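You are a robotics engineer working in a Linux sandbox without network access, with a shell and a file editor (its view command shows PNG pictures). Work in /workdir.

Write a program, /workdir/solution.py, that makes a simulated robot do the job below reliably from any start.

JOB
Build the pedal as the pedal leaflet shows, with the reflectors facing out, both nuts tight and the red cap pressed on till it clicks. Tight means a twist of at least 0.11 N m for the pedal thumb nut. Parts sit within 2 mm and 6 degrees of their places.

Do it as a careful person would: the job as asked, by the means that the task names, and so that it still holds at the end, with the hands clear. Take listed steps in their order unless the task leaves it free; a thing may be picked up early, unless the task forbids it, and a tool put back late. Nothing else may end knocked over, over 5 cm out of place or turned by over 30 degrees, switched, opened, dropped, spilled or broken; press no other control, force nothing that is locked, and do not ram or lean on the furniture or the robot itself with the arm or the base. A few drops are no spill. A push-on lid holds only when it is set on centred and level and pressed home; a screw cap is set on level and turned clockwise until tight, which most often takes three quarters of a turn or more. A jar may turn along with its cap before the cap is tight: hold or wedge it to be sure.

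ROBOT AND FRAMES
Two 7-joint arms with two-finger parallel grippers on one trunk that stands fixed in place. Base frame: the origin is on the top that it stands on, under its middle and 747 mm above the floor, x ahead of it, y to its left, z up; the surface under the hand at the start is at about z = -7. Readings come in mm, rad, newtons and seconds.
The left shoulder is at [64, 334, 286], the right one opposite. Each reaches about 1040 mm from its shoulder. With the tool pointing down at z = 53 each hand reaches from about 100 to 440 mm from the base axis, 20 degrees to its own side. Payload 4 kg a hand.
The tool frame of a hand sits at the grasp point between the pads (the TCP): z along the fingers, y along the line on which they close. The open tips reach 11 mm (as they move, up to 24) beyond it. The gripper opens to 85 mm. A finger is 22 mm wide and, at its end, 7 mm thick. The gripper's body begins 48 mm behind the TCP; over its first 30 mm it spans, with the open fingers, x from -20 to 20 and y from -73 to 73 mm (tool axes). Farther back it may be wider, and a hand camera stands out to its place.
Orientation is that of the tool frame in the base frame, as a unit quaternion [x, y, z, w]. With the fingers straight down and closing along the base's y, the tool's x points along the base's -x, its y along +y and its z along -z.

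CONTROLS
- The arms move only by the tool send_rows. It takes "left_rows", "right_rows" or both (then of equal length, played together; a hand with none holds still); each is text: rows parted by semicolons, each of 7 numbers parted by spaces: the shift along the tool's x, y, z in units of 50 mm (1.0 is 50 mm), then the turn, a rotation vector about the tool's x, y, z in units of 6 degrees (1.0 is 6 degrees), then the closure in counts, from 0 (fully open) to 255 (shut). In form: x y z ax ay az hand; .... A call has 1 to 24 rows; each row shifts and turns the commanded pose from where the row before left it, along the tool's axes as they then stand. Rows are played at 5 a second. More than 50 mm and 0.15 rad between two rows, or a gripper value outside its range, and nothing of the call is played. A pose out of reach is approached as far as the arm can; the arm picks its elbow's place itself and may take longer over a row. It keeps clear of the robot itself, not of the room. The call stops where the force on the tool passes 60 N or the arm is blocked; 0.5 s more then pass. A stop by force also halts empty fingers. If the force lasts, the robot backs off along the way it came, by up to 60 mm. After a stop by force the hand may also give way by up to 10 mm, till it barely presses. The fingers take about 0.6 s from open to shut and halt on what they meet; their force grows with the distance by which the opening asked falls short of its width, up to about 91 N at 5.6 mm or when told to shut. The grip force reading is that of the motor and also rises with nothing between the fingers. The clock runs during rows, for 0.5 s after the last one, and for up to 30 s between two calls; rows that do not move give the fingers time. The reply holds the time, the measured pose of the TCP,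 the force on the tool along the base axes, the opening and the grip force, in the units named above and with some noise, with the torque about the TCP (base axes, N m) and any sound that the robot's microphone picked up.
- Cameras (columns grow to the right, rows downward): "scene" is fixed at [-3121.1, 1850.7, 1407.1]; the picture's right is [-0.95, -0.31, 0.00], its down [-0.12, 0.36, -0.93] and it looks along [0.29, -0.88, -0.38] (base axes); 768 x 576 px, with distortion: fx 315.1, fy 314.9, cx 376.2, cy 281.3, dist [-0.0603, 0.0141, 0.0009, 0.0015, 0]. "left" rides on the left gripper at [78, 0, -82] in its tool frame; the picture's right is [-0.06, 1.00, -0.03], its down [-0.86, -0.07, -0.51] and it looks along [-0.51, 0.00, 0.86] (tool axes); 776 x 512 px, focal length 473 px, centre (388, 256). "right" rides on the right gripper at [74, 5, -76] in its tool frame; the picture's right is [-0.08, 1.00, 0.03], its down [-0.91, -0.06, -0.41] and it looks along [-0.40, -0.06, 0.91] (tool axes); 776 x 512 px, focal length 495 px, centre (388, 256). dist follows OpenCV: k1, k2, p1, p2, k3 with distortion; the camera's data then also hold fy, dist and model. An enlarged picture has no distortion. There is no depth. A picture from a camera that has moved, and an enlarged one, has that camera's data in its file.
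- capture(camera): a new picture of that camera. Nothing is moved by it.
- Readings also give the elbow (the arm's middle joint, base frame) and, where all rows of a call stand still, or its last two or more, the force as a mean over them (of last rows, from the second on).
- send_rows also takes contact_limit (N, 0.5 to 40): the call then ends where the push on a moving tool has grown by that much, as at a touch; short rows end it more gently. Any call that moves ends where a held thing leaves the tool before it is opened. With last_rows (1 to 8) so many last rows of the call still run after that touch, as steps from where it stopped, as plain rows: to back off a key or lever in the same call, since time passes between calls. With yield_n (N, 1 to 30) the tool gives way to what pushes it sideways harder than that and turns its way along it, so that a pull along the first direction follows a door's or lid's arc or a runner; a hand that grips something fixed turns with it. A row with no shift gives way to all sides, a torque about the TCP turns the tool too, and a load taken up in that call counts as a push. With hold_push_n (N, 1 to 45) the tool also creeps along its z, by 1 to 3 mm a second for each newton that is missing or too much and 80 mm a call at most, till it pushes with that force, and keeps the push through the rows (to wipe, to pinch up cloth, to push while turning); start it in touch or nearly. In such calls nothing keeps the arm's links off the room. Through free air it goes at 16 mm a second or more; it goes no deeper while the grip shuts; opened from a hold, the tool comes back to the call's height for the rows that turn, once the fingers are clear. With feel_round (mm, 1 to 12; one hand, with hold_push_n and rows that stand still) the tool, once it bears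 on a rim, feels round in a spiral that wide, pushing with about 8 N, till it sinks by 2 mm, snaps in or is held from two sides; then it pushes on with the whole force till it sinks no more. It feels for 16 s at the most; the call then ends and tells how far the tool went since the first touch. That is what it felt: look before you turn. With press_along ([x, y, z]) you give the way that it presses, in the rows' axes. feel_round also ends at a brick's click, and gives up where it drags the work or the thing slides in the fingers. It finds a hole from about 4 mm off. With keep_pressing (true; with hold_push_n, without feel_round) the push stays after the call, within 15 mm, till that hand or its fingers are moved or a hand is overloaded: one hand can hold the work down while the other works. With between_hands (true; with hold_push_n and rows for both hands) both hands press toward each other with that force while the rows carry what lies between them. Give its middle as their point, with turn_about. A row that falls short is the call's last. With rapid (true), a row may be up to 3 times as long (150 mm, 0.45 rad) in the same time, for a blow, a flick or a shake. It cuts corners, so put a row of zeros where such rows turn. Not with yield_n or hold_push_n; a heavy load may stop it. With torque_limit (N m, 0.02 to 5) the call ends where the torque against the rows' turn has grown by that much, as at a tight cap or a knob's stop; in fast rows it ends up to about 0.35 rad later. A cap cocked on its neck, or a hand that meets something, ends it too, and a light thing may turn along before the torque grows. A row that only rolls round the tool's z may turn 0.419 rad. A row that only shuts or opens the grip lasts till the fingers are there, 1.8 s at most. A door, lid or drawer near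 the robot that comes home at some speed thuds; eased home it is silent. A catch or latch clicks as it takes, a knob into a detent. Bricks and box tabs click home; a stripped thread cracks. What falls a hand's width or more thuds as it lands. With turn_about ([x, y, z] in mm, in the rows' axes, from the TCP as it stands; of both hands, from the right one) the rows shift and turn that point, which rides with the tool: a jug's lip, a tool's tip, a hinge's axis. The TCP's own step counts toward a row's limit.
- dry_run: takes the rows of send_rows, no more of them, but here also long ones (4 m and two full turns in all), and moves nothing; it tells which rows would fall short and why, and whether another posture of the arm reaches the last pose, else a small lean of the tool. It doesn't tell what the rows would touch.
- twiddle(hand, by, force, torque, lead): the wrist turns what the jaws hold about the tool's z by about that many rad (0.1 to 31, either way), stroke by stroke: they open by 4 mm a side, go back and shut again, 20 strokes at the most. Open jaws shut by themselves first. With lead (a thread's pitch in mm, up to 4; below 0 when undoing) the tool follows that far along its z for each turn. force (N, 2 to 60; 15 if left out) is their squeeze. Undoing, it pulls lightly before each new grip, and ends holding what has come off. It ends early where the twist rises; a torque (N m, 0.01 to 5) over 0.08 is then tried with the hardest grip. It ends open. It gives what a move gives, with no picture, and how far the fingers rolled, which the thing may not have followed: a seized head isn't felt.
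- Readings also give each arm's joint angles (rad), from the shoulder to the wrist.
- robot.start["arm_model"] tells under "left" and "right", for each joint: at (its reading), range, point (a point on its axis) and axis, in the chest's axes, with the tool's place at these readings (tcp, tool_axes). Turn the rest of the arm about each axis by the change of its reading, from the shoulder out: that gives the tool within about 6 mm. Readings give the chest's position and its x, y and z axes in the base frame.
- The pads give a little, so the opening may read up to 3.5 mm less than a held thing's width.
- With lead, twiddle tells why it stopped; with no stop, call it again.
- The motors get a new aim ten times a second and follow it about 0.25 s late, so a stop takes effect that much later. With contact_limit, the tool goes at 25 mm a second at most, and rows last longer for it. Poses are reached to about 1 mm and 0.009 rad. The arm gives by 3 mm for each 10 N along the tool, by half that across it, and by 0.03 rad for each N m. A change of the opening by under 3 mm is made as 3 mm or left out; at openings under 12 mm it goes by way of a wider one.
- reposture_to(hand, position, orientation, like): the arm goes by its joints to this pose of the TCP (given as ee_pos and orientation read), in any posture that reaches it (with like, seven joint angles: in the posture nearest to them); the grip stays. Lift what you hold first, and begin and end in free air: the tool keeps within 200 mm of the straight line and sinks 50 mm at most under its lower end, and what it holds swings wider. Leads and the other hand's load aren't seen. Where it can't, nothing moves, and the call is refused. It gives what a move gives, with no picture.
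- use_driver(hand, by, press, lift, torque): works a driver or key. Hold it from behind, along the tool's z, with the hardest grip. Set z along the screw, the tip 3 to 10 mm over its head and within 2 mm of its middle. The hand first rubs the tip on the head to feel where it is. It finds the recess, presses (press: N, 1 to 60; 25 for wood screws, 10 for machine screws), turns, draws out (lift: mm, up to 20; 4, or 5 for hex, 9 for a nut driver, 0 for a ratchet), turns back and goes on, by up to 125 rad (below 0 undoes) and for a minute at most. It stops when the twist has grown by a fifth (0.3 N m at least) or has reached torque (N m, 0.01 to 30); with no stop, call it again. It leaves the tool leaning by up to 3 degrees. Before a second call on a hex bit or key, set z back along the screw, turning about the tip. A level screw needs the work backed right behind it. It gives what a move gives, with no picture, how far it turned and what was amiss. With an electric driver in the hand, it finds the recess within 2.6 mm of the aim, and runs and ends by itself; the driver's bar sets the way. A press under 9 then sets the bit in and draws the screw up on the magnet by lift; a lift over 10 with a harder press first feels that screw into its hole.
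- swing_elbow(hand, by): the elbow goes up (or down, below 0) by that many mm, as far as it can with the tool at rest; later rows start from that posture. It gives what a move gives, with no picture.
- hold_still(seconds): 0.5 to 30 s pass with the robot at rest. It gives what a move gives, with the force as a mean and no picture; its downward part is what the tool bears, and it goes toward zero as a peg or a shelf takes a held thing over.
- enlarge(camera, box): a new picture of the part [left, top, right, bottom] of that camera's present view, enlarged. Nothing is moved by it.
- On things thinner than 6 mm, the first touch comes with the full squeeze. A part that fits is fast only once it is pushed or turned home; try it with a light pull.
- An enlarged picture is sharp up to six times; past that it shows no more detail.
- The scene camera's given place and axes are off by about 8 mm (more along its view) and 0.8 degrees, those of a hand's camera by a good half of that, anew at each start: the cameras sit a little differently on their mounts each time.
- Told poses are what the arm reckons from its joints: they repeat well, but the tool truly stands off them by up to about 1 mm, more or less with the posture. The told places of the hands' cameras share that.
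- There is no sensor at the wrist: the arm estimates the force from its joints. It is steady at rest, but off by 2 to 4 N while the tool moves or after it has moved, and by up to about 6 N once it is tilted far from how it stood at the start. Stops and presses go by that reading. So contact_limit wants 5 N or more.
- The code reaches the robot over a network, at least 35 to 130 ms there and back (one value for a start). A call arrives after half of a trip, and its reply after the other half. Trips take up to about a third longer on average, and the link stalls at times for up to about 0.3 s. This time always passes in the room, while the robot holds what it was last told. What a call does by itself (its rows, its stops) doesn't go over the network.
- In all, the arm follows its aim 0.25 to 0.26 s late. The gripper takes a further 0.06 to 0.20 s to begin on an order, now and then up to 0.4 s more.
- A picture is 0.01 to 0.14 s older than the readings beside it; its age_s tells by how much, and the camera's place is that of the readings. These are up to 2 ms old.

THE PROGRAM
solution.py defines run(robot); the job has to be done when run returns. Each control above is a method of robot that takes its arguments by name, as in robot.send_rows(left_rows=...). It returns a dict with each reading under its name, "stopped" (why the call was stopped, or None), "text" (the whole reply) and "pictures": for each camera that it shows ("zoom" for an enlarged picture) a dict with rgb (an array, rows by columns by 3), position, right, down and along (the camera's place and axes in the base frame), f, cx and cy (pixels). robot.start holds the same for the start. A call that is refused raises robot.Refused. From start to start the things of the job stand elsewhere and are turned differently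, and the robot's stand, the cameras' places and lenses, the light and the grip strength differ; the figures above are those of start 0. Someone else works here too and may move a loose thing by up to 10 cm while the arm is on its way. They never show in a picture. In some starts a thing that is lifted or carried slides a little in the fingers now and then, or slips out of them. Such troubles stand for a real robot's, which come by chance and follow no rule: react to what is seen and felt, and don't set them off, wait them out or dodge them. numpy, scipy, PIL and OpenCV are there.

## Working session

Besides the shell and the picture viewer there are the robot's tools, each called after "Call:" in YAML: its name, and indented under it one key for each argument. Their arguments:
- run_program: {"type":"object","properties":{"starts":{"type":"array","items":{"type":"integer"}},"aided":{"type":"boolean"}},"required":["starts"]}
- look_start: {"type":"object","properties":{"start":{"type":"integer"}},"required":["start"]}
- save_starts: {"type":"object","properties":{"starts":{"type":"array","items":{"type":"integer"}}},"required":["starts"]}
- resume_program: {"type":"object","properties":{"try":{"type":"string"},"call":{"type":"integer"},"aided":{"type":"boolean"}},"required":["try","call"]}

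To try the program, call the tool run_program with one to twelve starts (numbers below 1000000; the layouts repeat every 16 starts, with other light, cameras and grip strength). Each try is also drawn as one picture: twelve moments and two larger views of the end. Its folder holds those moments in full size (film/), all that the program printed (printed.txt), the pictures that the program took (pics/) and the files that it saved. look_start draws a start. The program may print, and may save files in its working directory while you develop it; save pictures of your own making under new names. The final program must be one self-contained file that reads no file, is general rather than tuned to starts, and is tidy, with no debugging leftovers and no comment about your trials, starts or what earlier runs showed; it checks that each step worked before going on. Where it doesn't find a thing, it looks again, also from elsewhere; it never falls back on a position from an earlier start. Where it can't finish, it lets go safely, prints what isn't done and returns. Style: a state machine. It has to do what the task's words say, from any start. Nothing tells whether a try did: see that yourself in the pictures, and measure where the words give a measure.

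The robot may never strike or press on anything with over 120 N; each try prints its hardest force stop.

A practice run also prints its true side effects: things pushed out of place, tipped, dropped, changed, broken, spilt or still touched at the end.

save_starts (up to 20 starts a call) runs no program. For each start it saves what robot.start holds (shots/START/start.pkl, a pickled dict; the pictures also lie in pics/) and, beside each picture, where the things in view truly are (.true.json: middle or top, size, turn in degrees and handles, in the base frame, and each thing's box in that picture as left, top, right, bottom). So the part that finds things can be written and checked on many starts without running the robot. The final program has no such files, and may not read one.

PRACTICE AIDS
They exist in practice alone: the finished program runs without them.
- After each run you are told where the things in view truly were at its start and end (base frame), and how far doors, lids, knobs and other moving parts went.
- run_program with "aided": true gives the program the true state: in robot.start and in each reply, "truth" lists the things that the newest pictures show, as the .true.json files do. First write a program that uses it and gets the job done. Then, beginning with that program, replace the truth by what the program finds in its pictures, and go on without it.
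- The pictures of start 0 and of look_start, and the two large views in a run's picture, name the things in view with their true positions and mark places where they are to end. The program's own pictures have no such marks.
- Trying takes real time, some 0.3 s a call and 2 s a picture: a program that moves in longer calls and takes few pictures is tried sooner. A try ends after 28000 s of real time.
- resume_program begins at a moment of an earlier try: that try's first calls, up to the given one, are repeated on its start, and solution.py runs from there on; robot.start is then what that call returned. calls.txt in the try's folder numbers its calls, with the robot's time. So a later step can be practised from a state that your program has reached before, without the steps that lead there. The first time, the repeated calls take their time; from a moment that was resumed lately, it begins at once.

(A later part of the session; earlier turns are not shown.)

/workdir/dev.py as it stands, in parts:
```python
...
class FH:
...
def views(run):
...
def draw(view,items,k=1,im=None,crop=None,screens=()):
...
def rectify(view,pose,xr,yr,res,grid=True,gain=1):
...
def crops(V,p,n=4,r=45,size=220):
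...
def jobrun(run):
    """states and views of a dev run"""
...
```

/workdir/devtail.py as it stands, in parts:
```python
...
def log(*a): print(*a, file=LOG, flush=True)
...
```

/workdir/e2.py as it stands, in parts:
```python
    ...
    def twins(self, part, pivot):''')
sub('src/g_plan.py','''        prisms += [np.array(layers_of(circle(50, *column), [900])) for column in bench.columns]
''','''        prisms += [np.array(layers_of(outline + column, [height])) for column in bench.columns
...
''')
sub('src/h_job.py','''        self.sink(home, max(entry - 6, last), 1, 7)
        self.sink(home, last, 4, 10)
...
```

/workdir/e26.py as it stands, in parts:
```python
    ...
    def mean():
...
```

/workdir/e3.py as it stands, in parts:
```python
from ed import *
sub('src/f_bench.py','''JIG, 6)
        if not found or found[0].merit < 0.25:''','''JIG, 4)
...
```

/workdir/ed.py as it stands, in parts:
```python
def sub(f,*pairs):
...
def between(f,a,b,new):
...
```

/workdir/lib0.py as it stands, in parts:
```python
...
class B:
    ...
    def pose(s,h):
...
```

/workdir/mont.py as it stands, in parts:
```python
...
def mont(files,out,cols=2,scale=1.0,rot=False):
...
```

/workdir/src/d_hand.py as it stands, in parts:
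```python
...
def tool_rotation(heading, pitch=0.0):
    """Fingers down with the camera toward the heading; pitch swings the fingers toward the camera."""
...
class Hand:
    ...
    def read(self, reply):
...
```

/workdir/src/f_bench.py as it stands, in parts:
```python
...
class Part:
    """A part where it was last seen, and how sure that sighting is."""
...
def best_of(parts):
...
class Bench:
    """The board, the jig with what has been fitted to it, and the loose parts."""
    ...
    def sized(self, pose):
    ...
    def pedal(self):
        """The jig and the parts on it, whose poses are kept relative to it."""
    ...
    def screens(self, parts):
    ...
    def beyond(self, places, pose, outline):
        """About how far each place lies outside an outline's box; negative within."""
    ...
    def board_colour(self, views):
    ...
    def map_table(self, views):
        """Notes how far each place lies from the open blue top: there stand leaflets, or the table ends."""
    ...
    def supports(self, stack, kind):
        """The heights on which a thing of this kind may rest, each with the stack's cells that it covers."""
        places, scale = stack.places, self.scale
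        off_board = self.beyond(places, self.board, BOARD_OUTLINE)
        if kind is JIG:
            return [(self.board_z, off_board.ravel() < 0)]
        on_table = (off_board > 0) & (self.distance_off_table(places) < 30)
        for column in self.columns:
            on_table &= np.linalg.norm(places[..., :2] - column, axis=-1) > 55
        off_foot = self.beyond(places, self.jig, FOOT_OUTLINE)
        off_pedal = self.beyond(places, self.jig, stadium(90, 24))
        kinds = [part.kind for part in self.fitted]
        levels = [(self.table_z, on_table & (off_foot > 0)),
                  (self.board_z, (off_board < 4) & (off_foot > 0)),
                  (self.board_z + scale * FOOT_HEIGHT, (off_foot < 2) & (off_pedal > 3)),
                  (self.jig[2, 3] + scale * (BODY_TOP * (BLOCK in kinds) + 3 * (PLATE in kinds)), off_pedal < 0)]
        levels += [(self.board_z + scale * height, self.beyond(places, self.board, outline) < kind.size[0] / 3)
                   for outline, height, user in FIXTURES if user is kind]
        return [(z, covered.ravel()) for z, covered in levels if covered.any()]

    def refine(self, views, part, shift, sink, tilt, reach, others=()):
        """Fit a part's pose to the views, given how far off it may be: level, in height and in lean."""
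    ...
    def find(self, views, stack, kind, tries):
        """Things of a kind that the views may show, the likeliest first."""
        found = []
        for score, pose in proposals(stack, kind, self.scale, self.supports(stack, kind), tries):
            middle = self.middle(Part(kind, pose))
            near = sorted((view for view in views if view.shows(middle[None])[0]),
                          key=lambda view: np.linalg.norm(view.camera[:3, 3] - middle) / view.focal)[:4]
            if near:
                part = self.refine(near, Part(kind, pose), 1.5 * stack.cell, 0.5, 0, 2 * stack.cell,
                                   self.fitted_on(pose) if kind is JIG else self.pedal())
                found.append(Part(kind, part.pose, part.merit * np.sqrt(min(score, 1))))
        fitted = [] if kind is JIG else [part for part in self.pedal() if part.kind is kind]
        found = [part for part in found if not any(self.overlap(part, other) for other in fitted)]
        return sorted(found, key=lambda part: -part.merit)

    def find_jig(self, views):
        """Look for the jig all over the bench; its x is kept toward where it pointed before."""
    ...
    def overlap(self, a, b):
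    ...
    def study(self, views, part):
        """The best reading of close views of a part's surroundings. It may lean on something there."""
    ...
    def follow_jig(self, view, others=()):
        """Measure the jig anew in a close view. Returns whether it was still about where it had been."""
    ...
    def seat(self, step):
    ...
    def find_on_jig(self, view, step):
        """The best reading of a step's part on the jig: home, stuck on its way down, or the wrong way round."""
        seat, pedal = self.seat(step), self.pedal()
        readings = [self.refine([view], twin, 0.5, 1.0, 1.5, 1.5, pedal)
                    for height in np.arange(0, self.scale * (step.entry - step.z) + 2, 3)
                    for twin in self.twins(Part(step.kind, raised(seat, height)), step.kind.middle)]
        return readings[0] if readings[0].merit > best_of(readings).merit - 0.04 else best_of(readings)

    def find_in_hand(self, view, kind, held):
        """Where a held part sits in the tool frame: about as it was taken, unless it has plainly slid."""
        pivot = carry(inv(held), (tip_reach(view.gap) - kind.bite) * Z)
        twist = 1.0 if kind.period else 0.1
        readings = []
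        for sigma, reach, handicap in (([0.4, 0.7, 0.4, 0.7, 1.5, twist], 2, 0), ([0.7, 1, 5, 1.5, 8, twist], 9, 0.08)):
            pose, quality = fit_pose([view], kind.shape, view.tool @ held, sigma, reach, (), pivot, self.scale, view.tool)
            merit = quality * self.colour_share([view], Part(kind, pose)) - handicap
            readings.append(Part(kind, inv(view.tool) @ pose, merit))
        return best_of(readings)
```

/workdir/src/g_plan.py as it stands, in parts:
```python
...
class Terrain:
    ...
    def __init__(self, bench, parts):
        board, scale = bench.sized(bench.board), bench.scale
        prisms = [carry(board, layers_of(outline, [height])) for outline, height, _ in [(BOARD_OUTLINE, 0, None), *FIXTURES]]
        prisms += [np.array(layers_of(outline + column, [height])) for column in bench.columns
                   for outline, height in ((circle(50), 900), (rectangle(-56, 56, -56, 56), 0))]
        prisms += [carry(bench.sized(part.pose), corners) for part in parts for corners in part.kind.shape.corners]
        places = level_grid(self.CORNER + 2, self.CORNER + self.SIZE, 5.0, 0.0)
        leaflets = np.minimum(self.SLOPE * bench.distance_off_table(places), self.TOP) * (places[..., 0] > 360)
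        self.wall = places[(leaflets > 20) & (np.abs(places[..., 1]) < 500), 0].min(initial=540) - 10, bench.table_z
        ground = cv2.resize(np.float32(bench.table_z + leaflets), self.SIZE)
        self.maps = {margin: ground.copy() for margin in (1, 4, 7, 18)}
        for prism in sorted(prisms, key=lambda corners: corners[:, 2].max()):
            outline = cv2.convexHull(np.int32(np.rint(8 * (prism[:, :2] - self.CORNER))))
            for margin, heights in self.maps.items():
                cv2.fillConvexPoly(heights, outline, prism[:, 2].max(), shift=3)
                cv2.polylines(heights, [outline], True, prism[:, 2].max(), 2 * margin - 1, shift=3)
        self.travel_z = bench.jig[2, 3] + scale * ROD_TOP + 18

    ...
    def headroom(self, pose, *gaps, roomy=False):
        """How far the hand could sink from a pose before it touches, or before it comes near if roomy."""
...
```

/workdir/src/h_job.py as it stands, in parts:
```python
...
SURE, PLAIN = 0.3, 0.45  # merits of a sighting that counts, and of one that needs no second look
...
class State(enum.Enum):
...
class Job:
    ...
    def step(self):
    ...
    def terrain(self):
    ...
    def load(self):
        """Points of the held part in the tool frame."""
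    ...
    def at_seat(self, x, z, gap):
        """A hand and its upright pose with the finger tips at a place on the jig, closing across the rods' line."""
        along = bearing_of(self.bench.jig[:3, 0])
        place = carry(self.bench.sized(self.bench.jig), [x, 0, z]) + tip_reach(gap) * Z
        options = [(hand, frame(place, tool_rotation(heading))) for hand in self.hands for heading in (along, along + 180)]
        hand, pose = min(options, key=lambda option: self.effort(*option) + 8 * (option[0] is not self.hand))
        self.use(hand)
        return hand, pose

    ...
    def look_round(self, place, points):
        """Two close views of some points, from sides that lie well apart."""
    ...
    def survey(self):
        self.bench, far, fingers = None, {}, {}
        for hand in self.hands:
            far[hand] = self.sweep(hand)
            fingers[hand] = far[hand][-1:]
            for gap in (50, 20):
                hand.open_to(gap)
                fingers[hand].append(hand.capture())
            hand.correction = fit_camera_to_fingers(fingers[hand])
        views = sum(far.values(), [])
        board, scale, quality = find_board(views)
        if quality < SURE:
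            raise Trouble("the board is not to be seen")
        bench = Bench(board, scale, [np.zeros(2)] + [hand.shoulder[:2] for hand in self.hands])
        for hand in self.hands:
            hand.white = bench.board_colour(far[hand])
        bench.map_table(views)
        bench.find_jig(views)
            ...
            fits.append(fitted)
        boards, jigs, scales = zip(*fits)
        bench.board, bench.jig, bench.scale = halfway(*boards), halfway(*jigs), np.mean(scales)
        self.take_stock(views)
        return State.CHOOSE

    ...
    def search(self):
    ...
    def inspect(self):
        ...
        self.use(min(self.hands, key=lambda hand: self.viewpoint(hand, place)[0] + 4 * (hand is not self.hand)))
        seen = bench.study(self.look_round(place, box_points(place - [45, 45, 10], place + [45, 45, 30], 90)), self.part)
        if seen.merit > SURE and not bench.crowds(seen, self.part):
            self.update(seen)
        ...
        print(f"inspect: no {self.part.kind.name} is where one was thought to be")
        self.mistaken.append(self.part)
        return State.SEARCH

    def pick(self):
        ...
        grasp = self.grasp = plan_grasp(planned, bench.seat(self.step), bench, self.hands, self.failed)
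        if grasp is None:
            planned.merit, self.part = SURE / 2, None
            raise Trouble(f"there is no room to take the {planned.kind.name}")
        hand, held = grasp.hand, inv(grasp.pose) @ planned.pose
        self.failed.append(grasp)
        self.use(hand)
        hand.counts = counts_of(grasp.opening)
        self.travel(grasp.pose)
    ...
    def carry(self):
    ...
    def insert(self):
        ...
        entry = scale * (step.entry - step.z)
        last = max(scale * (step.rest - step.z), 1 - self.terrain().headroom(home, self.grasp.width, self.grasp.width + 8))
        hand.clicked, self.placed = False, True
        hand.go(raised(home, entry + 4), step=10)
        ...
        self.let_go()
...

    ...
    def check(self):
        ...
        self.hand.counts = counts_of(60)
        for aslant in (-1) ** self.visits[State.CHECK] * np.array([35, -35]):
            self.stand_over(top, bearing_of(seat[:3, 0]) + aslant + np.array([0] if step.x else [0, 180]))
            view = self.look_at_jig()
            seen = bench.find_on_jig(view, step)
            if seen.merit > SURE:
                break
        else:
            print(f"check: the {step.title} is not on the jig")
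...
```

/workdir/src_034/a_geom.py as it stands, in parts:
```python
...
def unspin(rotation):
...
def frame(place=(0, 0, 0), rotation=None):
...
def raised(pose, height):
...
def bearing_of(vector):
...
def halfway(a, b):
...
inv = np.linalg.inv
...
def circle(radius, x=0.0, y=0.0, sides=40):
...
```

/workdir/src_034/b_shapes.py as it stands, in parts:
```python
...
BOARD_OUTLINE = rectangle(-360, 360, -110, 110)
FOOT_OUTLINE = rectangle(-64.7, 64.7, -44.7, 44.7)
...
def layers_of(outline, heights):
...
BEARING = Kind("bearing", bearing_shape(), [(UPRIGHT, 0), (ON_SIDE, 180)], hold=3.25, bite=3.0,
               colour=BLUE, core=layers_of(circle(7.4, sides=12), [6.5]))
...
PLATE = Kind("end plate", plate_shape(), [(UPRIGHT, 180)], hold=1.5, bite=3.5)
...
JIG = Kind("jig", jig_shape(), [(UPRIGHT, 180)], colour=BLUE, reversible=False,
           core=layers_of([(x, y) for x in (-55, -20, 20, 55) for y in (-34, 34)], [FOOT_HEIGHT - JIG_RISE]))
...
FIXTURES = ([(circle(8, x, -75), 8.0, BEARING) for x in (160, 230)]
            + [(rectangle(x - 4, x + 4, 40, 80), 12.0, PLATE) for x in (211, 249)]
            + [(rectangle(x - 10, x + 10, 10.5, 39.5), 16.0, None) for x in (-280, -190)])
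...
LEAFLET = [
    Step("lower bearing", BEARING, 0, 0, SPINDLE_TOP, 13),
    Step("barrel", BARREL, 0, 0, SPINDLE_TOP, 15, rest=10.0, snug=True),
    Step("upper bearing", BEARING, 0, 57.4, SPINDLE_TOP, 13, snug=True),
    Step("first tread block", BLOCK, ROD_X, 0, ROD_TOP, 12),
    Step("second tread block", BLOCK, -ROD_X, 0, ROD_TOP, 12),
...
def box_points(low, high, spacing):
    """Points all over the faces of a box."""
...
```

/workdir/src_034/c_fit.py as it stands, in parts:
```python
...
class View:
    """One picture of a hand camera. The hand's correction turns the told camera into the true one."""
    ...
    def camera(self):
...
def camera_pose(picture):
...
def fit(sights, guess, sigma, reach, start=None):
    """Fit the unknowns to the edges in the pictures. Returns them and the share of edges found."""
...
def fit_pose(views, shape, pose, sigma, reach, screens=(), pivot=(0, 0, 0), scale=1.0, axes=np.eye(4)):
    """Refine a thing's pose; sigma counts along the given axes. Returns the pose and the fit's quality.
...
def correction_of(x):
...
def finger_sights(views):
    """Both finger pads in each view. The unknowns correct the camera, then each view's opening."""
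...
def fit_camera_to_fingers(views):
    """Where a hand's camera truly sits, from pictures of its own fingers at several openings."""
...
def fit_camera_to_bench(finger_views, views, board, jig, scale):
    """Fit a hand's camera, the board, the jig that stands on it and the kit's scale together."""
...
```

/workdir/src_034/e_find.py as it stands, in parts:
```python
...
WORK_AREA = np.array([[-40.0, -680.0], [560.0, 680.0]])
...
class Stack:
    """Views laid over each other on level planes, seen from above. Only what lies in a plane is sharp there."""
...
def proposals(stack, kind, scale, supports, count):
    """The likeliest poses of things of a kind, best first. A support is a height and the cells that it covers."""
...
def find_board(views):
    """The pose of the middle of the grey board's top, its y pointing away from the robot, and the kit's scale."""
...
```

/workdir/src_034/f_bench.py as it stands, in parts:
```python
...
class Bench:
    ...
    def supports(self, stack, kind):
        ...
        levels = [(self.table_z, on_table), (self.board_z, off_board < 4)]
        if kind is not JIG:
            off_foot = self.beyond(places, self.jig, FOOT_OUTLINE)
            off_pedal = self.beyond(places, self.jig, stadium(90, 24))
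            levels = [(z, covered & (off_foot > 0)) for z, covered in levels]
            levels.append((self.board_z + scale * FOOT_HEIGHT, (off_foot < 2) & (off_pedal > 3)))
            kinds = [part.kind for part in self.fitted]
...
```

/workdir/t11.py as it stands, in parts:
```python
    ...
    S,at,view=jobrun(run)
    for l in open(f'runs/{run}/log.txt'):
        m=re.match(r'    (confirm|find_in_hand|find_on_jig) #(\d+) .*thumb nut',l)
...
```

```bash
cd /workdir && cp -r src src_039 && python3 - <<'E'
from ed import *
between('src/c_fit.py','def fit_camera_to_fingers','def fit_camera_to_bench','''def fit_camera_to_fingers(views):
    """Where a hand's camera truly sits, from pictures of its own fingers at several openings."""
    sights, sigma = finger_sights(views)
    for start in sorted(itertools.product((0, -1.25, 1.25, -2.5, 2.5), repeat=3), key=np.linalg.norm):
        x, quality = fit(sights, 0 * sigma, sigma, 8, sigma * np.pad(start, (0, len(sigma) - 3)))
        if quality > 0.75:
            return correction_of(x)
    raise Trouble(f"the {views[0].hand.name} camera doesn't show the fingers")


''')
E
cat ed.py; grep -n -A12 "def fit_camera_to_fingers" src/c_fit.py
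cat > t20.py <<'E'
from dev import *
import os
class Trouble(Exception): pass
def survey_views(run):
    H={n:FH(n) for n in('right','left')}; V=[]
    for i in range(20):
        d=load(glob.glob(f'runs/{run}/s{i:03d}_*.pkl')[0]); n=d['hand']
        if H[n].told_mount is None: H[n].told_mount=inv(frame(d[n+'_ee_pos'],Rotation.from_quat(d[n+'_orientation']).as_matrix()))@camera_pose(d['pic'])
        V.append(View(d['pic'],H[n],d[n+'_finger_gap'])); V[-1].d=d
    R,L=H.values()
    return [R,L],{R:V[:6],L:V[8:14]},{R:V[5:8],L:V[13:16]},{R:V[18:20],L:V[16:18]}
if __name__=='__main__':
  for run in sys.argv[1:]:
    hands,far,fingers,near=survey_views(run); views=sum(far.values(),[])
    for h in hands: h.correction=fit_camera_to_fingers(fingers[h])
    board,scale,q=find_board(views); print(run,board[:3,3],scale,q)
    b=Bench(board,scale,[np.zeros(2),np.array([64,334.]),np.array([64,-334.])])
    for h in hands: h.white=b.board_colour(far[h])
    b.map_table(views); b.find_jig(views)
    for rnd in range(3):
        fits=[]
        for h in hands[::-1]:
            t=time.time(); h.correction,*f=fit_camera_to_bench(fingers[h],far[h]+near[h],b.board,b.jig,b.scale); fits.append(f)
            print('  ',h.name[0],h.correction[:3,3],unspin(h.correction[:3,:3]),f[0][:3,3],f[1][:3,3],'%.4f %.1fs'%(f[2],time.time()-t))
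        B,J,s=zip(*fits); b.board,b.jig,b.scale=halfway(*B),halfway(*J),np.mean(s)
E
python3 t20.py 039_start96 039_start98 039_start101
```

```text
def sub(f,*pairs):
    s=open(f).read()
    for a,b in zip(pairs[::2],pairs[1::2]):
        assert s.count(a)==1,(f,a,s.count(a)); s=s.replace(a,b)
    open(f,'w').write(s)
def between(f,a,b,new):
    s=open(f).read(); assert s.count(a)==1,(f,a,s.count(a)); i=s.index(a); j=s.index(b,i+1) if b else len(s)
    open(f,'w').write(s[:i]+new+s[j:])
211:def fit_camera_to_fingers(views):
212-    """Where a hand's camera truly sits, from pictures of its own fingers at several openings."""
213-    sights, sigma = finger_sights(views)
214-    for start in sorted(itertools.product((0, -1.25, 1.25, -2.5, 2.5), repeat=3), key=np.linalg.norm):
215-        x, quality = fit(sights, 0 * sigma, sigma, 8, sigma * np.pad(start, (0, len(sigma) - 3)))
216-        if quality > 0.75:
217-            return correction_of(x)
218-    raise Trouble(f"the {views[0].hand.name} camera doesn't show the fingers")
219-
220-
221-def fit_camera_to_bench(finger_views, views, board, jig, scale):
222-    """Fit a hand's camera, the board, the jig that stands on it and the kit's scale together."""
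223-    sights, sigma = finger_sights(finger_views)
039_start96 [ 258.93 -100.31    3.97] 0.9918565124885166 0.7183600943781906
   l [2.23 0.75 2.12] [-0.17  0.39  0.12] [ 260.14 -100.36    4.94] [ 205.84 -105.76   45.64] 0.9879 0.9s
   r [-6.51  1.34 -4.15] [ 0.27 -0.23 -0.92] [ 260.31 -102.18    5.74] [ 205.91 -106.49   46.41] 0.9872 1.0s
   l [2.24 0.76 2.11] [-0.17  0.39  0.12] [ 260.15 -100.44    4.89] [ 205.84 -105.76   45.6 ] 0.9881 0.9s
   r [-6.52  1.34 -4.14] [ 0.27 -0.23 -0.92] [ 260.31 -102.21    5.77] [ 205.92 -106.49   46.44] 0.9871 1.0s
   l [2.24 0.76 2.11] [-0.17  0.39  0.12] [ 260.16 -100.44    4.89] [ 205.84 -105.76   45.61] 0.9881 0.9s
   r [-6.52  1.34 -4.15] [ 0.27 -0.23 -0.91] [ 260.31 -102.21    5.78] [ 205.92 -106.49   46.45] 0.9871 1.1s
039_start98 [292.14  83.23   2.02] 0.9266804335747406 0.6890216472493033
   l [-2.11  0.26 -3.97] [-0.07  0.51  0.16] [291.94  85.17   4.44] [241.46  84.67  42.22] 0.9172 1.1s
   r [ 2.19 -0.86 13.33] [ 0.13 -0.16 -0.21] [294.71  82.48   2.96] [243.68  84.11  41.02] 0.9238 0.9s
   l [-2.1   0.26 -3.97] [-0.07  0.51  0.16] [291.94  85.18   4.44] [241.46  84.67  42.23] 0.9171 1.0s
   r [ 2.19 -0.86 13.33] [ 0.13 -0.16 -0.2 ] [294.76  82.47   2.95] [243.69  84.1   41.02] 0.9239 0.9s
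   l [-2.11  0.26 -3.96] [-0.07  0.51  0.16] [291.94  85.18   4.45] [241.46  84.67  42.23] 0.9171 1.1s
   r [ 2.19 -0.85 13.33] [ 0.13 -0.16 -0.21] [294.76  82.46   2.96] [243.69  84.1   41.02] 0.9238 0.9s
039_start101 [271.85   8.95   3.41] 0.933528207274659 0.7550247565441635
   l [-2.05  2.7   1.83] [-0.06 -0.1  -0.26] [271.68   9.38   3.88] [220.38  11.91  42.28] 0.9320 1.0s
   r [ 2.95 -3.57  2.98] [-0.02  0.35  0.51] [272.25   7.82   4.07] [220.93  11.1   42.51] 0.9330 0.9s
   l [-2.05  2.7   1.82] [-0.06 -0.1  -0.26] [271.68   9.37   3.88] [220.38  11.91  42.28] 0.9320 1.0s
   r [ 2.96 -3.57  2.99] [-0.02  0.35  0.51] [272.26   7.81   4.08] [220.93  11.1   42.52] 0.9329 0.9s
   l [-2.05  2.7   1.83] [-0.07 -0.1  -0.26] [271.68   9.38   3.88] [220.38  11.91  42.28] 0.9320 1.0s
   r [ 2.95 -3.57  2.98] [-0.02  0.35  0.51] [272.26   7.81   4.07] [220.93  11.1   42.51] 0.9330 0.9s
```

```bash
cd /workdir && cat > t21.py <<'E'
from dev import *
S,at,view=jobrun('039_start98'); j=at(0); b=j.bench
V=[view(i,j) for i in [*range(6),*range(8,14)]]
st=Stack(V,WORK_AREA,1.5,b.table_z)
for s,p in proposals(st,PLATE,b.scale,b.supports(st,PLATE),8): print('prop %.2f'%s,p[:3,3],bearing_of(p[:3,0]).round())
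for p in b.find(V,st,PLATE,8): print('%.2f'%p.merit,p.pose[:3,3],bearing_of(p.pose[:3,0]).round())
ims=crops(V,[345,-131,15],4,70,300)
S,at,view=jobrun('039_start104'); j=at(50); b=j.bench; v=view(50,j); b.follow_jig(v)
p=b.find_on_jig(v,j.step)
ims.append(cv2.resize(draw(v,[(PLATE.shape,b.sized(p.pose))],crop=600,screens=b.screens(b.pedal())),(300,300),interpolation=cv2.INTER_AREA))
mont(ims,'v/a.png',3,1.3)
E
python3 t21.py; grep -h "^        end plate" runs/03[0-9]*/log.txt | awk '{print $3}' | sort | tr '\n' ' '; echo; grep -h "find_on_jig.*end plate" runs/0[23][0-9]*/log.txt | sed -E 's/.*plate m([0-9.]*) \[ *[-0-9.]+ +[-0-9.]+ +([-0-9.]+) *\].*/\1:\2/' | sort | tr '\n' ' '
```

```text
prop 0.24 [242.    85.    41.54] 90.0
prop 0.24 [ 345.5  -132.5     3.61] 86.0
prop 0.20 [ 345.5  -131.     14.66] 86.0
prop 0.20 [ 345.5  -131.     14.66] 86.0
prop 0.13 [ 345.5  -113.      3.61] 86.0
prop 0.12 [ 317.   -290.     -7.44] 65.0
prop 0.12 [230.   -47.     3.61] 70.0
prop 0.11 [ 290.   -288.5    -7.44] 115.0
0.34 [241.77  85.08  41.48] 90.0
0.27 [ 345.88 -131.77   14.46] 85.0
0.27 [ 345.88 -131.77   14.46] 85.0
0.22 [ 346.24 -132.38    3.79] 85.0
0.10 [ 347.72 -114.15    3.74] 85.0
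0.05 [229.39 -48.53   3.56] 71.0
0.04 [ 287.01 -289.13   -7.42] 114.0
0.04 [ 317.61 -289.47   -7.35] 66.0
m0.34 m0.39 m0.39 m0.39 m0.39 m0.40 m0.41 m0.41 m0.42 m0.45 m0.45 m0.46 m0.46 m0.46 m0.46 m0.46 m0.46 m0.47 m0.47 m0.47 m0.47 m0.48 m0.48 m0.49 m0.49 m0.50 m0.51 m0.51 m0.52 m0.52 m0.52 m0.52 m0.52 m0.53 m0.53 m0.53 m0.54 m0.54 m0.54 m0.55 m0.55 m0.55 m0.56 m0.56 m0.56 m0.57 m0.57 m0.57 m0.57 m0.58 m0.59 m0.59 m0.61 m0.61 m0.62 
0.36:-1.38 0.57:0.36 0.63:0.19 0.65:-0.24 0.65:0.41 0.66:-0.14 0.66:0.09 0.66:0.27 0.67:0.64 0.68:-0.12 0.68:-0.31 0.68:-0.55 0.68:1.08 0.69:-0.01 0.69:-0.65 0.70:-0.27 0.72:-0.14 0.72:-0.4 0.72:0.06 0.72:0.1 0.73:-0.02 0.73:-0.3 0.73:-0.31 0.73:0.58 0.74:-0.31 0.75:0.32 0.76:-0.14 0.76:-0.49 0.77:0.14 0.77:0.2 0.77:0.34 0.78:-0.12 0.78:0.16 0.79:-0.28 0.80:-0.17 0.80:0.07 0.81:0.18 0.82:-0.11 0.82:-0.25 0.82:-0.75 0.82:0.13 0.82:0.26 0.83:-0.01 0.83:0.01 0.83:0.22 0.83:0.41 0.84:0.16 
```

View /workdir/v/a.png

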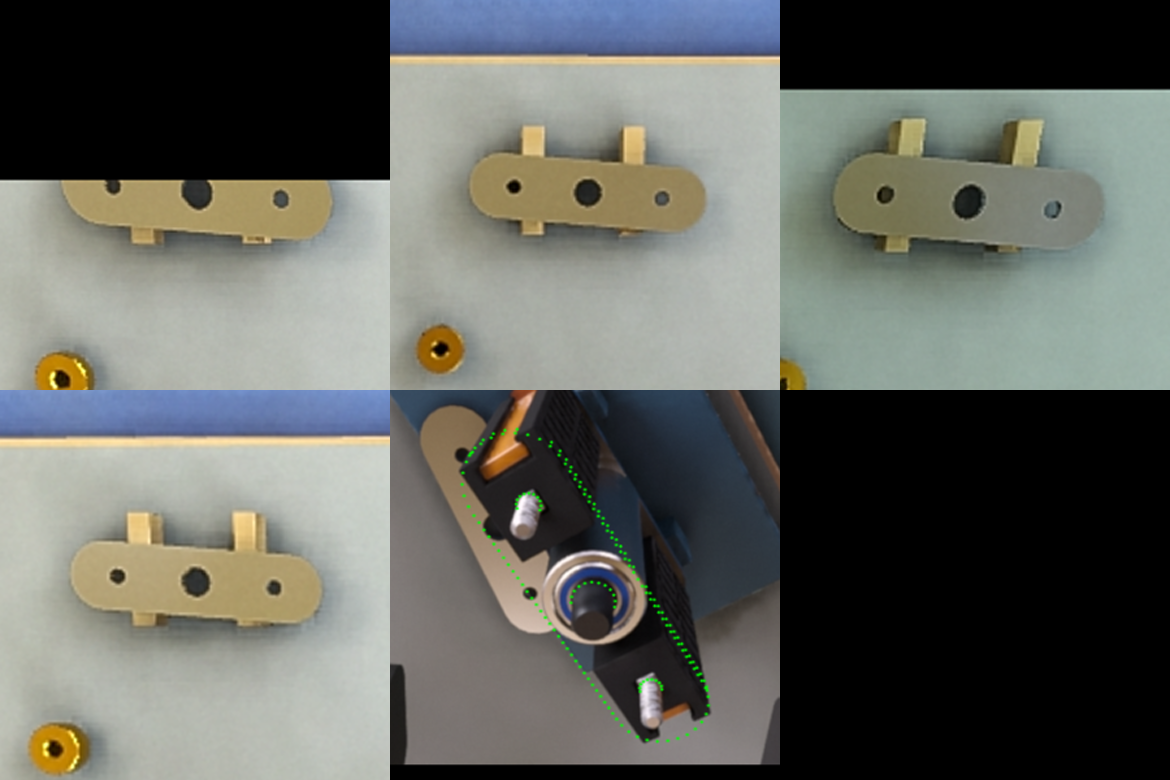

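```bash
cd /workdir && cat > t22.py <<'E'
from dev import *
import os,re
from multiprocessing import Pool
cv2.setNumThreads(1)
def one(run):
    out=[]
    try: S,at,view=jobrun(run)
    except Exception: return out
    L=open(f'runs/{run}/log.txt').read().split('\n')
    for i,l in enumerate(L):
        m=re.search(r'find_on_jig #(\d+)',l)
        if m and any('is home' in x for x in L[i+1:i+3]):
            pic=int(m.group(1))
            try: j=at(pic)
            except Exception as e: return out
            if j.state!='check': continue
            b=j.bench; v=view(pic,j); b.follow_jig(v); st=j.step; k=LEAFLET.index(st)
            p=b.find_on_jig(v,st); o=inv(b.seat(st))@p.pose; out.append((k,1,p.merit,o[2,3],np.hypot(*o[:2,3]),run,pic))
            b.fitted.append(Part(st.kind,inv(b.jig)@b.seat(st)))
            if k<10:
                st=LEAFLET[k+1]; p=b.find_on_jig(v,st); o=inv(b.seat(st))@p.pose; out.append((k+1,0,p.merit,o[2,3],np.hypot(*o[:2,3]),run,pic))
    return out
if __name__=='__main__':
    runs=[r for r in sorted(os.listdir('runs')) if r[:3]>='029']
    R=sum(Pool(2).map(one,runs,1),[]); pickle.dump(R,open('v/R22.pkl','wb'))
    for k,st in enumerate(LEAFLET):
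        for pres in (1,0):
            A=sorted([r for r in R if r[:2]==(k,pres)],key=lambda r:r[2]*(1 if pres else -1))
            print(st.title[:14].ljust(14),'ABS PRS'.split()[pres],len(A),'med%.2f'%np.median([a[2] for a in A]),' '.join('%.2f/%.1f'%a[2:4] for a in A[:7]),A[0][5:], ('zmin%.1f'%min(a[3] for a in A)) if pres else '')
E
OMP_NUM_THREADS=1 python3 t22.py
```

```text
lower bearing  PRS 49 med0.74 0.67/0.7 0.68/-0.4 0.68/0.1 0.68/-0.2 0.68/0.3 0.69/0.2 0.70/0.4 ('036_start48', 23) zmin-0.6
numpy/_core/fromnumeric.py:3860: RuntimeWarning: Mean of empty slice.
  return _methods._mean(a, axis=axis, dtype=dtype,
numpy/_core/_methods.py:144: RuntimeWarning: invalid value encountered in scalar divide
  ret = ret.dtype.type(ret / rcount)
Traceback (most recent call last):
  File "/workdir/t22.py", line 29, in <module>
    print(st.title[:14].ljust(14),'ABS PRS'.split()[pres],len(A),'med%.2f'%np.median([a[2] for a in A]),' '.join('%.2f/%.1f'%a[2:4] for a in A[:7]),A[0][5:], ('zmin%.1f'%min(a[3] for a in A)) if pres else '')
                                                                                                                                                    ~^^^
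IndexError: list index out of range
```

```bash
cd /workdir && cat > t22b.py <<'E'
from dev import *
R=pickle.load(open('v/R22.pkl','rb'))
for k,st in enumerate(LEAFLET):
    for pres in (1,0):
        A=sorted([r for r in R if r[:2]==(k,pres)],key=lambda r:r[2]*(1 if pres else -1))
        if A: print(st.title[:14].ljust(14),'ABS PRS'.split()[pres],len(A),'med%.2f'%np.median([a[2] for a in A]),' '.join('%.2f/%.1f'%a[2:4] for a in A[:7]),A[0][5:], ('zmin%.1f'%min(a[3] for a in A)) if pres else '')
E
python3 - <<'E'
s=open('/workdir/t22.py').read(); open('/workdir/t22.py','w').write(s[:s.index('    for k,st in enumerate(LEAFLET)')])
E
python3 t22b.py
```

```text
lower bearing  PRS 49 med0.74 0.67/0.7 0.68/-0.4 0.68/0.1 0.68/-0.2 0.68/0.3 0.69/0.2 0.70/0.4 ('036_start48', 23) zmin-0.6
barrel         PRS 47 med0.71 0.58/-0.5 0.59/-0.2 0.60/-0.2 0.61/-0.2 0.61/0.2 0.61/-0.6 0.63/0.4 ('034_start17', 29) zmin-0.9
barrel         ABS 49 med0.16 0.23/54.3 0.21/-0.1 0.21/0.1 0.21/54.0 0.21/57.0 0.21/60.1 0.21/71.9 ('037_start38', 27) 
upper bearing  PRS 47 med0.82 0.65/-0.4 0.66/0.0 0.70/0.8 0.70/1.4 0.70/0.3 0.70/-0.2 0.71/-0.0 ('031_start45', 31) zmin-0.6
upper bearing  ABS 47 med0.16 0.38/-0.6 0.35/1.3 0.32/7.1 0.26/1.4 0.24/14.7 0.23/1.2 0.23/1.5 ('036_start49', 33) 
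first tread bl PRS 46 med0.66 0.55/-0.5 0.55/-0.0 0.56/-0.2 0.60/0.1 0.61/-0.8 0.61/-0.1 0.62/0.2 ('037_start42', 80) zmin-0.8
first tread bl ABS 47 med0.00 0.24/78.6 0.14/2.3 0.14/0.1 0.11/1.9 0.11/3.1 0.11/3.2 0.11/1.3 ('037_start38', 57) 
second tread b PRS 45 med0.63 0.55/-0.3 0.56/0.1 0.57/-0.7 0.57/-0.3 0.57/0.1 0.58/0.2 0.58/-0.6 ('032_start35', 65) zmin-0.9
second tread b ABS 46 med0.01 0.19/78.9 0.17/72.1 0.16/75.2 0.15/71.9 0.11/75.3 0.08/72.1 0.08/69.4 ('039_start106', 55) 
first reflecto PRS 44 med0.71 0.52/-0.5 0.53/-0.7 0.56/-0.4 0.57/-0.4 0.62/-0.0 0.62/-0.4 0.64/-0.2 ('030_start27', 94) zmin-0.7
first reflecto ABS 45 med0.14 0.49/-1.0 0.49/-1.0 0.47/-1.2 0.32/63.0 0.32/39.0 0.28/21.0 0.28/51.0 ('029_start25', 39) 
second reflect PRS 42 med0.71 0.30/2.6 0.58/-0.4 0.62/-0.3 0.64/-0.4 0.66/-0.5 0.67/-0.0 0.67/-0.2 ('031_start43', 55) zmin-0.5
second reflect ABS 44 med0.10 0.52/-1.1 0.43/-0.8 0.34/33.0 0.32/15.0 0.29/59.2 0.29/51.0 0.27/5.7 ('034_start49', 45) 
end plate      PRS 41 med0.73 0.36/-1.4 0.57/0.4 0.63/0.2 0.65/0.4 0.65/-0.2 0.66/-0.1 0.66/0.1 ('039_start104', 50) zmin-1.4
end plate      ABS 42 med0.30 0.55/5.3 0.53/-2.2 0.51/0.3 0.50/-1.4 0.50/5.6 0.49/-1.6 0.49/-2.1 ('036_start68', 47) 
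first thumb nu PRS 40 med0.73 0.00/0.4 0.00/-1.2 0.00/0.5 0.00/-0.2 0.00/0.3 0.00/-0.1 0.00/0.3 ('030_start29', 135) zmin-1.2
first thumb nu ABS 41 med0.00 0.01/0.8 0.01/0.5 0.00/0.1 0.00/-0.3 0.00/0.5 0.00/0.0 0.00/0.1 ('031_start43', 59) 
second thumb n PRS 29 med0.71 0.63/-0.5 0.65/-0.4 0.67/-0.3 0.68/-0.3 0.69/-0.2 0.69/-0.4 0.70/-0.1 ('036_start48', 73) zmin-0.5
second thumb n ABS 40 med0.00 0.30/0.1 0.17/11.3 0.17/11.5 0.16/19.6 0.16/17.5 0.14/12.7 0.11/18.9 ('031_start31', 59) 
red cap        PRS 29 med0.76 0.66/0.2 0.66/-0.1 0.67/0.3 0.67/-0.0 0.68/0.3 0.69/0.1 0.71/0.1 ('031_start45', 70) zmin-0.3
red cap        ABS 29 med0.00 0.00/-0.3 0.00/0.4 0.00/-0.4 0.00/-0.2 0.00/0.2 0.00/-0.2 0.00/-0.0 ('029_start18', 62) 
```

```bash
cd /workdir && sed -n '/^INSERT upper bearing/,/upper bearing is home/p' runs/039_start102/log.txt | cut -c1-150; python3 mv.py 039_start102 128-158 | cut -c1-230; sed -n '/^INSERT upper bearing/,/upper bearing is home/p' runs/039_start97/log.txt | cut -c1-150
```

```text
INSERT upper bearing call 129 t219
PRESS upper bearing call 134 t227
CHECK upper bearing call 140 t236
    follow_jig #31 0.1s jig m0.58 [254.76  -0.97  45.64] yaw-96.3 tilt[0. 0.] sz-0.004
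    find_on_jig #31 0.1s upper bearing m0.38 [-0.09 -0.36  2.62] yaw-0.0 tilt[0.2 0.2]
  >> check: the upper bearing stands 2.6 mm high
SQUARE upper bearing call 143 t239
PRESS upper bearing call 150 t253
CHECK upper bearing call 157 t265
    follow_jig #32 0.1s jig m0.68 [254.96  -1.27  45.66] yaw-96.6 tilt[0. 0.] sz0.002
    find_on_jig #32 0.1s upper bearing m0.85 [ 0.02 -0.15  0.09] yaw-0.0 tilt[-0.  -0.3]
  >> The upper bearing is home.
128 t219 l 6 212  [254.7 -1.0 164.1] F [-0.1 -2.2 -0.6] g 18.3 17.4 
129 enlarge pic 30
# INSERT
130 t220 l 3 212  [255.0 -1.7 146.3] F [-0.4 -0.3 1.5] g 18.3 17.5 
131 t223 l 11 212 {cl7} [255.1 -1.8 135.2] F [-0.8 -0.5 2.4] g 18.3 17.5 
132 t224 l 2 212 {cl10} [254.9 -1.8 132.9] F [-0.9 0.4 7.7] g 18.3 17.8 
133 t226 l 1 176  [254.9 -1.8 132.9] F [-0.2 -0.2 2.7] g 26.4 0.0 
134 t227 l 4 176  [254.6 -1.0 163.2] F [0.0 0.7 0.5] g 26.4 0.1 
# PRESS
136 t228 l 3 176  [255.0 -1.2 164.2] F [-0.2 0.4 0.7] g 26.4 0.1 
137 t229 l 1 216  [255.0 -1.2 164.1] F [-0.1 0.3 0.7] g 13.6 0.1 
138 t232 l 9 216 {cl7} [254.7 -0.8 138.9] F [-0.1 0.8 3.4] g 13.6 0.1 ["stopped in row 9 (left hand): TOUCH"]
139 t234 l 15 216 {'hold_push_n': 45 'press_along': [0.0028250878209883402 -0.00016618163652872583 0.9999959956232162]} [255.4 -2.0 132.5] F [0.5 -0.3 4.5] g 12.7 0.0 ['stops so far: 1 the hardest at 60 N' 'stopped in row 11 (left
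140 t236 l 4 216  [255.3 -2.1 163.7] F [0.7 -0.3 -0.3] g 12.7 0.1 ['stops so far: 1 the hardest at 60 N']
# CHECK
142 t239 l 7 75  [254.3 -1.1 167.8] F [0.5 0.1 -0.2] g 60.5 0.1 ['stops so far: 1 the hardest at 60 N']
143 enlarge pic 31
# SQUARE
145 t242 l 7 146  [254.7 -0.9 163.1] F [0.4 -0.5 0.6] g 36.3 0.0 ['stops so far: 1 the hardest at 60 N']
146 t244 l 9 146 {cl8} [255.0 -0.9 120.2] F [-0.8 0.5 1.0] g 36.3 0.1 ['stops so far: 1 the hardest at 60 N']
147 t245 l 1 194  [254.9 -0.9 120.3] F [-1.0 0.5 1.1] g 24.5 18.2 ['stops so far: 1 the hardest at 60 N']
148 t251 l 24 194  [254.5 -0.4 120.3] F [-0.1 0.0 0.1] g 24.5 18.5 ['stops so far: 1 the hardest at 60 N']
149 t252 l 1 146  [254.2 -0.3 120.2] F [-0.4 0.1 0.1] g 36.3 0.0 ['stops so far: 1 the hardest at 60 N']
150 t253 l 4 146  [254.8 -0.5 164.3] F [0.8 -0.4 -0.8] g 36.3 0.0 ['stops so far: 1 the hardest at 60 N']
# PRESS
152 t255 l 3 146  [254.9 -0.5 164.1] F [0.9 -0.4 -0.7] g 36.3 0.1 ['stops so far: 1 the hardest at 60 N']
153 t256 l 1 216  [254.9 -0.5 164.1] F [0.9 -0.5 -0.7] g 13.6 0.0 ['stops so far: 1 the hardest at 60 N']
154 t258 l 9 216 {cl7} [255.3 -1.3 132.3] F [-0.2 -0.8 2.9] g 13.6 0.0 ['stops so far: 1 the hardest at 60 N' "stopped in row 9 (left hand): TOUCH"]
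155 t262 l 15 216 {'hold_push_n': 45 'press_along': [-0.0014901266607661651 -0.0013341133996389693 0.9999979998299855]} [255.8 -2.0 131.8] F [-6.0 6.2 43.8] g 12.4 3.5 ['stops so far: 1 the hardest at 60 N']
156 t264 l 2 216  [255.0 -1.5 132.3] F [-1.2 -0.4 1.2] g 13.9 0.1 ['stops so far: 1 the hardest at 60 N' 'stopped in row 2 (left hand): the held thing left the tool; the commanded pose is now the measured one']
157 t265 l 4 216  [255.1 -1.0 163.6] F [-0.1 0.1 -1.0] g 13.9 0.1 ['stops so far: 1 the hardest at 60 N']
# CHECK
INSERT upper bearing call 135 t241
PRESS upper bearing call 140 t249
CHECK upper bearing call 148 t261
    follow_jig #33 0.1s jig m0.57 [216.5  -66.11  47.16] yaw-87.1 tilt[0. 0.] sz0.000
    find_on_jig #33 0.1s upper bearing m0.51 [ 0.47 -0.2   1.93] yaw0.0 tilt[ 0.1 -0.2]
  >> check: the upper bearing stands 1.9 mm high
SQUARE upper bearing call 151 t264
PRESS upper bearing call 158 t278
CHECK upper bearing call 166 t290
    follow_jig #34 0.1s jig m0.60 [216.75 -66.71  47.15] yaw-87.2 tilt[0. 0.] sz-0.001
    find_on_jig #34 0.1s upper bearing m0.71 [ 0.05 -0.07 -0.02] yaw-0.0 tilt[-0.3 -0.5]
  >> The upper bearing is home.
```

```bash
cd /workdir && cat > t23.py <<'E'
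from dev import *
R=pickle.load(open('v/R22.pkl','rb'))
out={}
for k,pres,m,z,xy,run,pic in R:
    if k==7 or (k in(3,4) and pres):
        S,at,view=jobrun(run); j=at(pic); b=j.bench; v=view(pic,j); b.follow_jig(v)
        if k==7:
            ped=b.pedal(); ub=[p for p in ped if p.kind is BEARING][-1]
            out.setdefault(('plate',pres),[]).append((b.refine([v],ub,.5,.5,0,1.5,[p for p in ped if p is not ub]).merit,m))
        else:
            st=j.step; b.fitted.append(Part(st.kind,inv(b.jig)@b.seat(st))); p=b.find_on_jig(v,LEAFLET[k+2])
            out.setdefault(('refl abs',0),[]).append((p.merit,(inv(b.seat(LEAFLET[k+2]))@p.pose)[2,3]))
for k,A in out.items(): A.sort(); print(k,' '.join('%.2f/%.2f'%a for a in A[:5]+A[-6:]))
E
python3 t23.py
```

```text
('refl abs', 0) 0.00/-0.85 0.00/-0.09 0.00/-0.09 0.00/-0.07 0.00/-0.06 0.05/-0.08 0.05/0.02 0.06/0.05 0.07/0.08 0.08/-0.07 0.08/-0.20
('plate', 0) 0.00/0.25 0.00/0.40 0.59/0.49 0.64/0.48 0.65/0.45 0.86/0.30 0.86/0.32 0.86/0.23 0.87/0.25 0.88/0.30 0.90/0.50
('plate', 1) 0.00/0.57 0.00/0.63 0.00/0.65 0.00/0.66 0.00/0.66 0.00/0.84 0.01/0.80 0.04/0.79 0.08/0.65 0.11/0.82 0.73/0.36
```

```bash
cd /workdir && python3 - <<'E'
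from ed import *
f='src/f_bench.py'
sub(f,'''        off_foot = self.beyond(places, self.jig, FOOT_OUTLINE)
''','''        off_foot = self.beyond(places, self.jig, FOOT_OUTLINE)
''',
'''        fitted = [] if kind is JIG else [part for part in self.pedal() if part.kind is kind]
        found = [part for part in found if not any(self.overlap(part, other) for other in fitted)]
''','''        if kind is not JIG:
            lower_plate = Part(PLATE, raised(self.jig, -PLATE.size[2]))
            fixed = [part for part in self.pedal() + [lower_plate] if part.kind is kind]
            found = [part for part in found if not any(self.overlap(part, other) for other in fixed)]
''',
'''        return readings[0] if readings[0].merit > best_of(readings).merit - 0.04 else best_of(readings)
''','''        seen = readings[0] if readings[0].merit > best_of(readings).merit - 0.04 else best_of(readings)
        if step.kind is PLATE:
            # The bare blocks have much the same outline, but leave the upper bearing in view.
            bearing = [part for part in pedal if part.kind is BEARING][-1]
            pedal.remove(bearing)
            seen.merit *= 1 - self.refine([view], bearing, 0.5, 0.5, 0, 1.5, pedal).merit
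        return seen
''',
'''            pose, quality = fit_pose([view], kind.shape, view.tool @ held, sigma, reach, (), pivot, self.scale, view.tool)
''','''            pose, quality = fit_pose([view], kind.shape, view.tool @ held, sigma, reach,
                                     pivot=pivot, scale=self.scale, axes=view.tool)
''')
sub('src/g_plan.py','''        prisms = [carry(board, layers_of(outline, [height])) for outline, height, _ in [(BOARD_OUTLINE, 0, None), *FIXTURES]]
''','''        prisms = [carry(board, layers_of(BOARD_OUTLINE, [0]))]
        prisms += [carry(board, layers_of(outline, [height])) for outline, height, _ in FIXTURES]
''')
f='src/h_job.py'
sub(f,'''        options = [(hand, frame(place, tool_rotation(heading))) for hand in self.hands for heading in (along, along + 180)]
''','''        options = itertools.product(self.hands, [frame(place, tool_rotation(along + half)) for half in (0, 180)])
''',
'''        seen = bench.study(self.look_round(place, box_points(place - [45, 45, 10], place + [45, 45, 30], 90)), self.part)
''','''        surroundings = box_points(place - [45, 45, 10], place + [45, 45, 30], 90)
        seen = bench.study(self.look_round(place, surroundings), self.part)
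''',
'''        self.mistaken.append(self.part)
        return State.SEARCH
''','''        self.mistaken.append(self.part)
        return State.CHECK if self.visits[State.INSERT] else State.SEARCH
''',
'''        last = max(scale * (step.rest - step.z), 1 - self.terrain().headroom(home, self.grasp.width, self.grasp.width + 8))
''','''        headroom = self.terrain().headroom(home, self.grasp.width, self.grasp.width + 8)
        last = max(scale * (step.rest - step.z), 1 - headroom)
''',
'''        boards, jigs, scales = zip(*fits)
''','''        boards, jigs, scales = zip(*fits)
        if np.linalg.norm((jigs[0] - jigs[1])[:3, 3]) > 3 + self.visits[State.SURVEY]:
            raise Trouble("the two cameras disagree on where the jig stands")
''',
'''        if grasp is None:
            planned.merit, self.part = SURE / 2, None
            raise Trouble(f"there is no room to take the {planned.kind.name}")
''','''        if grasp is None:
            print(f"pick: there is no room to take the {planned.kind.name}")
            if self.placed or planned is not self.studied:
                return State.CHECK if self.placed else State.INSPECT
            self.mistaken.append(planned)
            return State.SEARCH
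''',
'''        for aslant in (-1) ** self.visits[State.CHECK] * np.array([35, -35]):
''','''        side = (-1) ** self.visits[State.CHECK]
        for aslant, enough in ((35 * side, PLAIN), (-35 * side, SURE if self.visits[State.INSERT] else PLAIN)):
''',
'''            if seen.merit > SURE:
                break
''','''            if seen.merit > enough:
                break
''')
E
for f in src/*.py; do echo "$f: head[$(head -3 $f | cut -c1-12 | tr '\n' '|')] tail[$(tail -3 $f | cut -c1-12| tr '\n' '|')]"; done; awk 'length>120{print FILENAME": "FNR": "length}' src/*.py; python3 t21.py | sed -n 9,11p
cat > t24.py <<'E'
from dev import *
ims=[]
for run,pic in (('039_start102',31),('039_start102',32),('039_start97',33),('039_start97',34)):
    S,at,view=jobrun(run); j=at(pic); b=j.bench; v=view(pic,j); b.follow_jig(v)
    p=b.find_on_jig(v,j.step); print(p.merit,(inv(b.seat(j.step))@p.pose)[:3,3])
    ims.append(draw(v,[(BEARING.shape,b.sized(p.pose))],k=3,crop=400,screens=b.screens(b.pedal())))
mont(ims,'v/a.png',4,.8)
E
python3 t24.py
```

```text
src/a_geom.py: head[import conte|import enum|import funct|] tail[        retu|||]
src/b_shapes.py: head[# ----------|# Nominal si|# underside,|] tail[STRIP = stri|||]
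src/c_fit.py: head[# ----------|||] tail[    for reac|        x, _|    return c|]
src/d_hand.py: head[# ----------||WRIST_BACK, |] tail[            |            |        self|]
src/e_find.py: head[||# ----------|] tail[    x, quali|            |    return n|]
src/f_bench.py: head[||# ----------|] tail[            |            |        retu|]
src/g_plan.py: head[||# ----------|] tail[            |            |    return b|]
src/h_job.py: head[||# ----------|] tail[|def run(robo|    Job(robo|]
0.27 [ 345.88 -131.77   14.46] 85.0
0.27 [ 345.88 -131.77   14.46] 85.0
0.22 [ 346.24 -132.38    3.79] 85.0
0.3826767985324171 [-0.09 -0.36  2.62]
0.845571962225155 [ 0.02 -0.15  0.09]
0.5094724901408635 [ 0.47 -0.2   1.93]
0.7070029699113146 [ 0.05 -0.07 -0.02]
```

View /workdir/v/a.png

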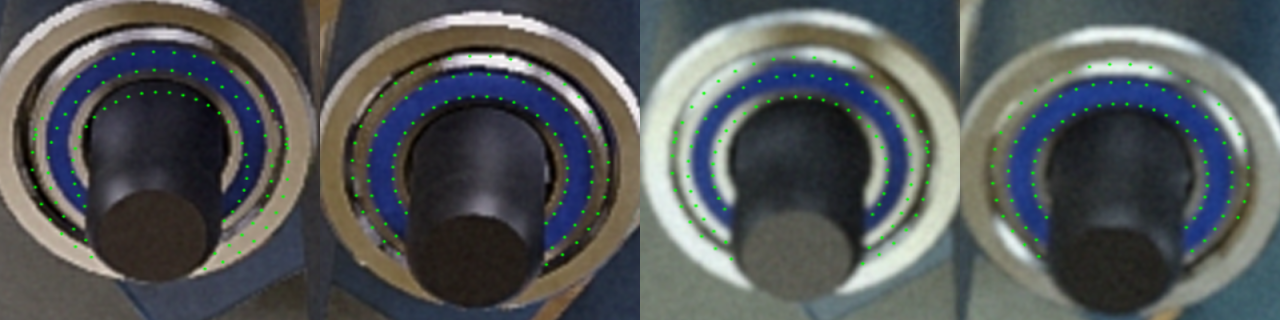

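```bash
cd /workdir && cat > t24.py <<'E'
from dev import *
ims=[]
for run,pic in (('039_start102',31),('039_start102',32),('039_start97',33),('039_start97',34)):
    S,at,view=jobrun(run); j=at(pic); b=j.bench; v=view(pic,j); b.follow_jig(v)
    seat=b.seat(j.step)
    for h in (-3,0,3,6):
        p=b.refine([v],Part(BEARING,raised(seat,h)),.5,1,1.5,1.5,b.pedal()); print(h,'%.2f'%p.merit,(inv(seat)@p.pose)[:3,3],end='; ')
    print(carry(inv(seat),v.camera[:3,3]))
    im=rectify(v,b.sized(seat)@frame(6.5*Z),(-15,15),(-15,15),11,grid=False)
    for r in (6.46,8.28,12.45): cv2.circle(im,(165,165),int(r*11),(0,255,0),1)
    ims.append(im)
mont(ims,'v/a.png',4,1)
E
python3 t24.py
```

```text
-3 0.00 [-0.  0. -3.]; 0 0.00 [ 0.37  0.01 -0.68]; 3 0.38 [-0.09 -0.36  2.62]; 6 0.30 [ 0.51 -0.42  4.49]; [ 67.   -50.31 148.5 ]
-3 0.00 [-0. -0. -3.]; 0 0.85 [ 0.02 -0.15  0.09]; 3 0.82 [0.56 0.21 1.3 ]; 6 0.43 [ 0.54 -0.01  5.17]; [ 69.23  45.54 148.89]
-3 0.00 [-0.  0. -3.]; 0 0.00 [-0.28  0.38 -0.97]; 3 0.51 [ 0.47 -0.2   1.93]; 6 0.11 [ 0.33 -0.13  5.27]; [ 69.66 -52.99 143.76]
-3 0.00 [-0.  0. -3.]; 0 0.71 [ 0.05 -0.07 -0.02]; 3 0.69 [0.62 0.12 1.34]; 6 0.41 [0.35 0.45 4.58]; [ 73.23  47.71 143.26]
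```

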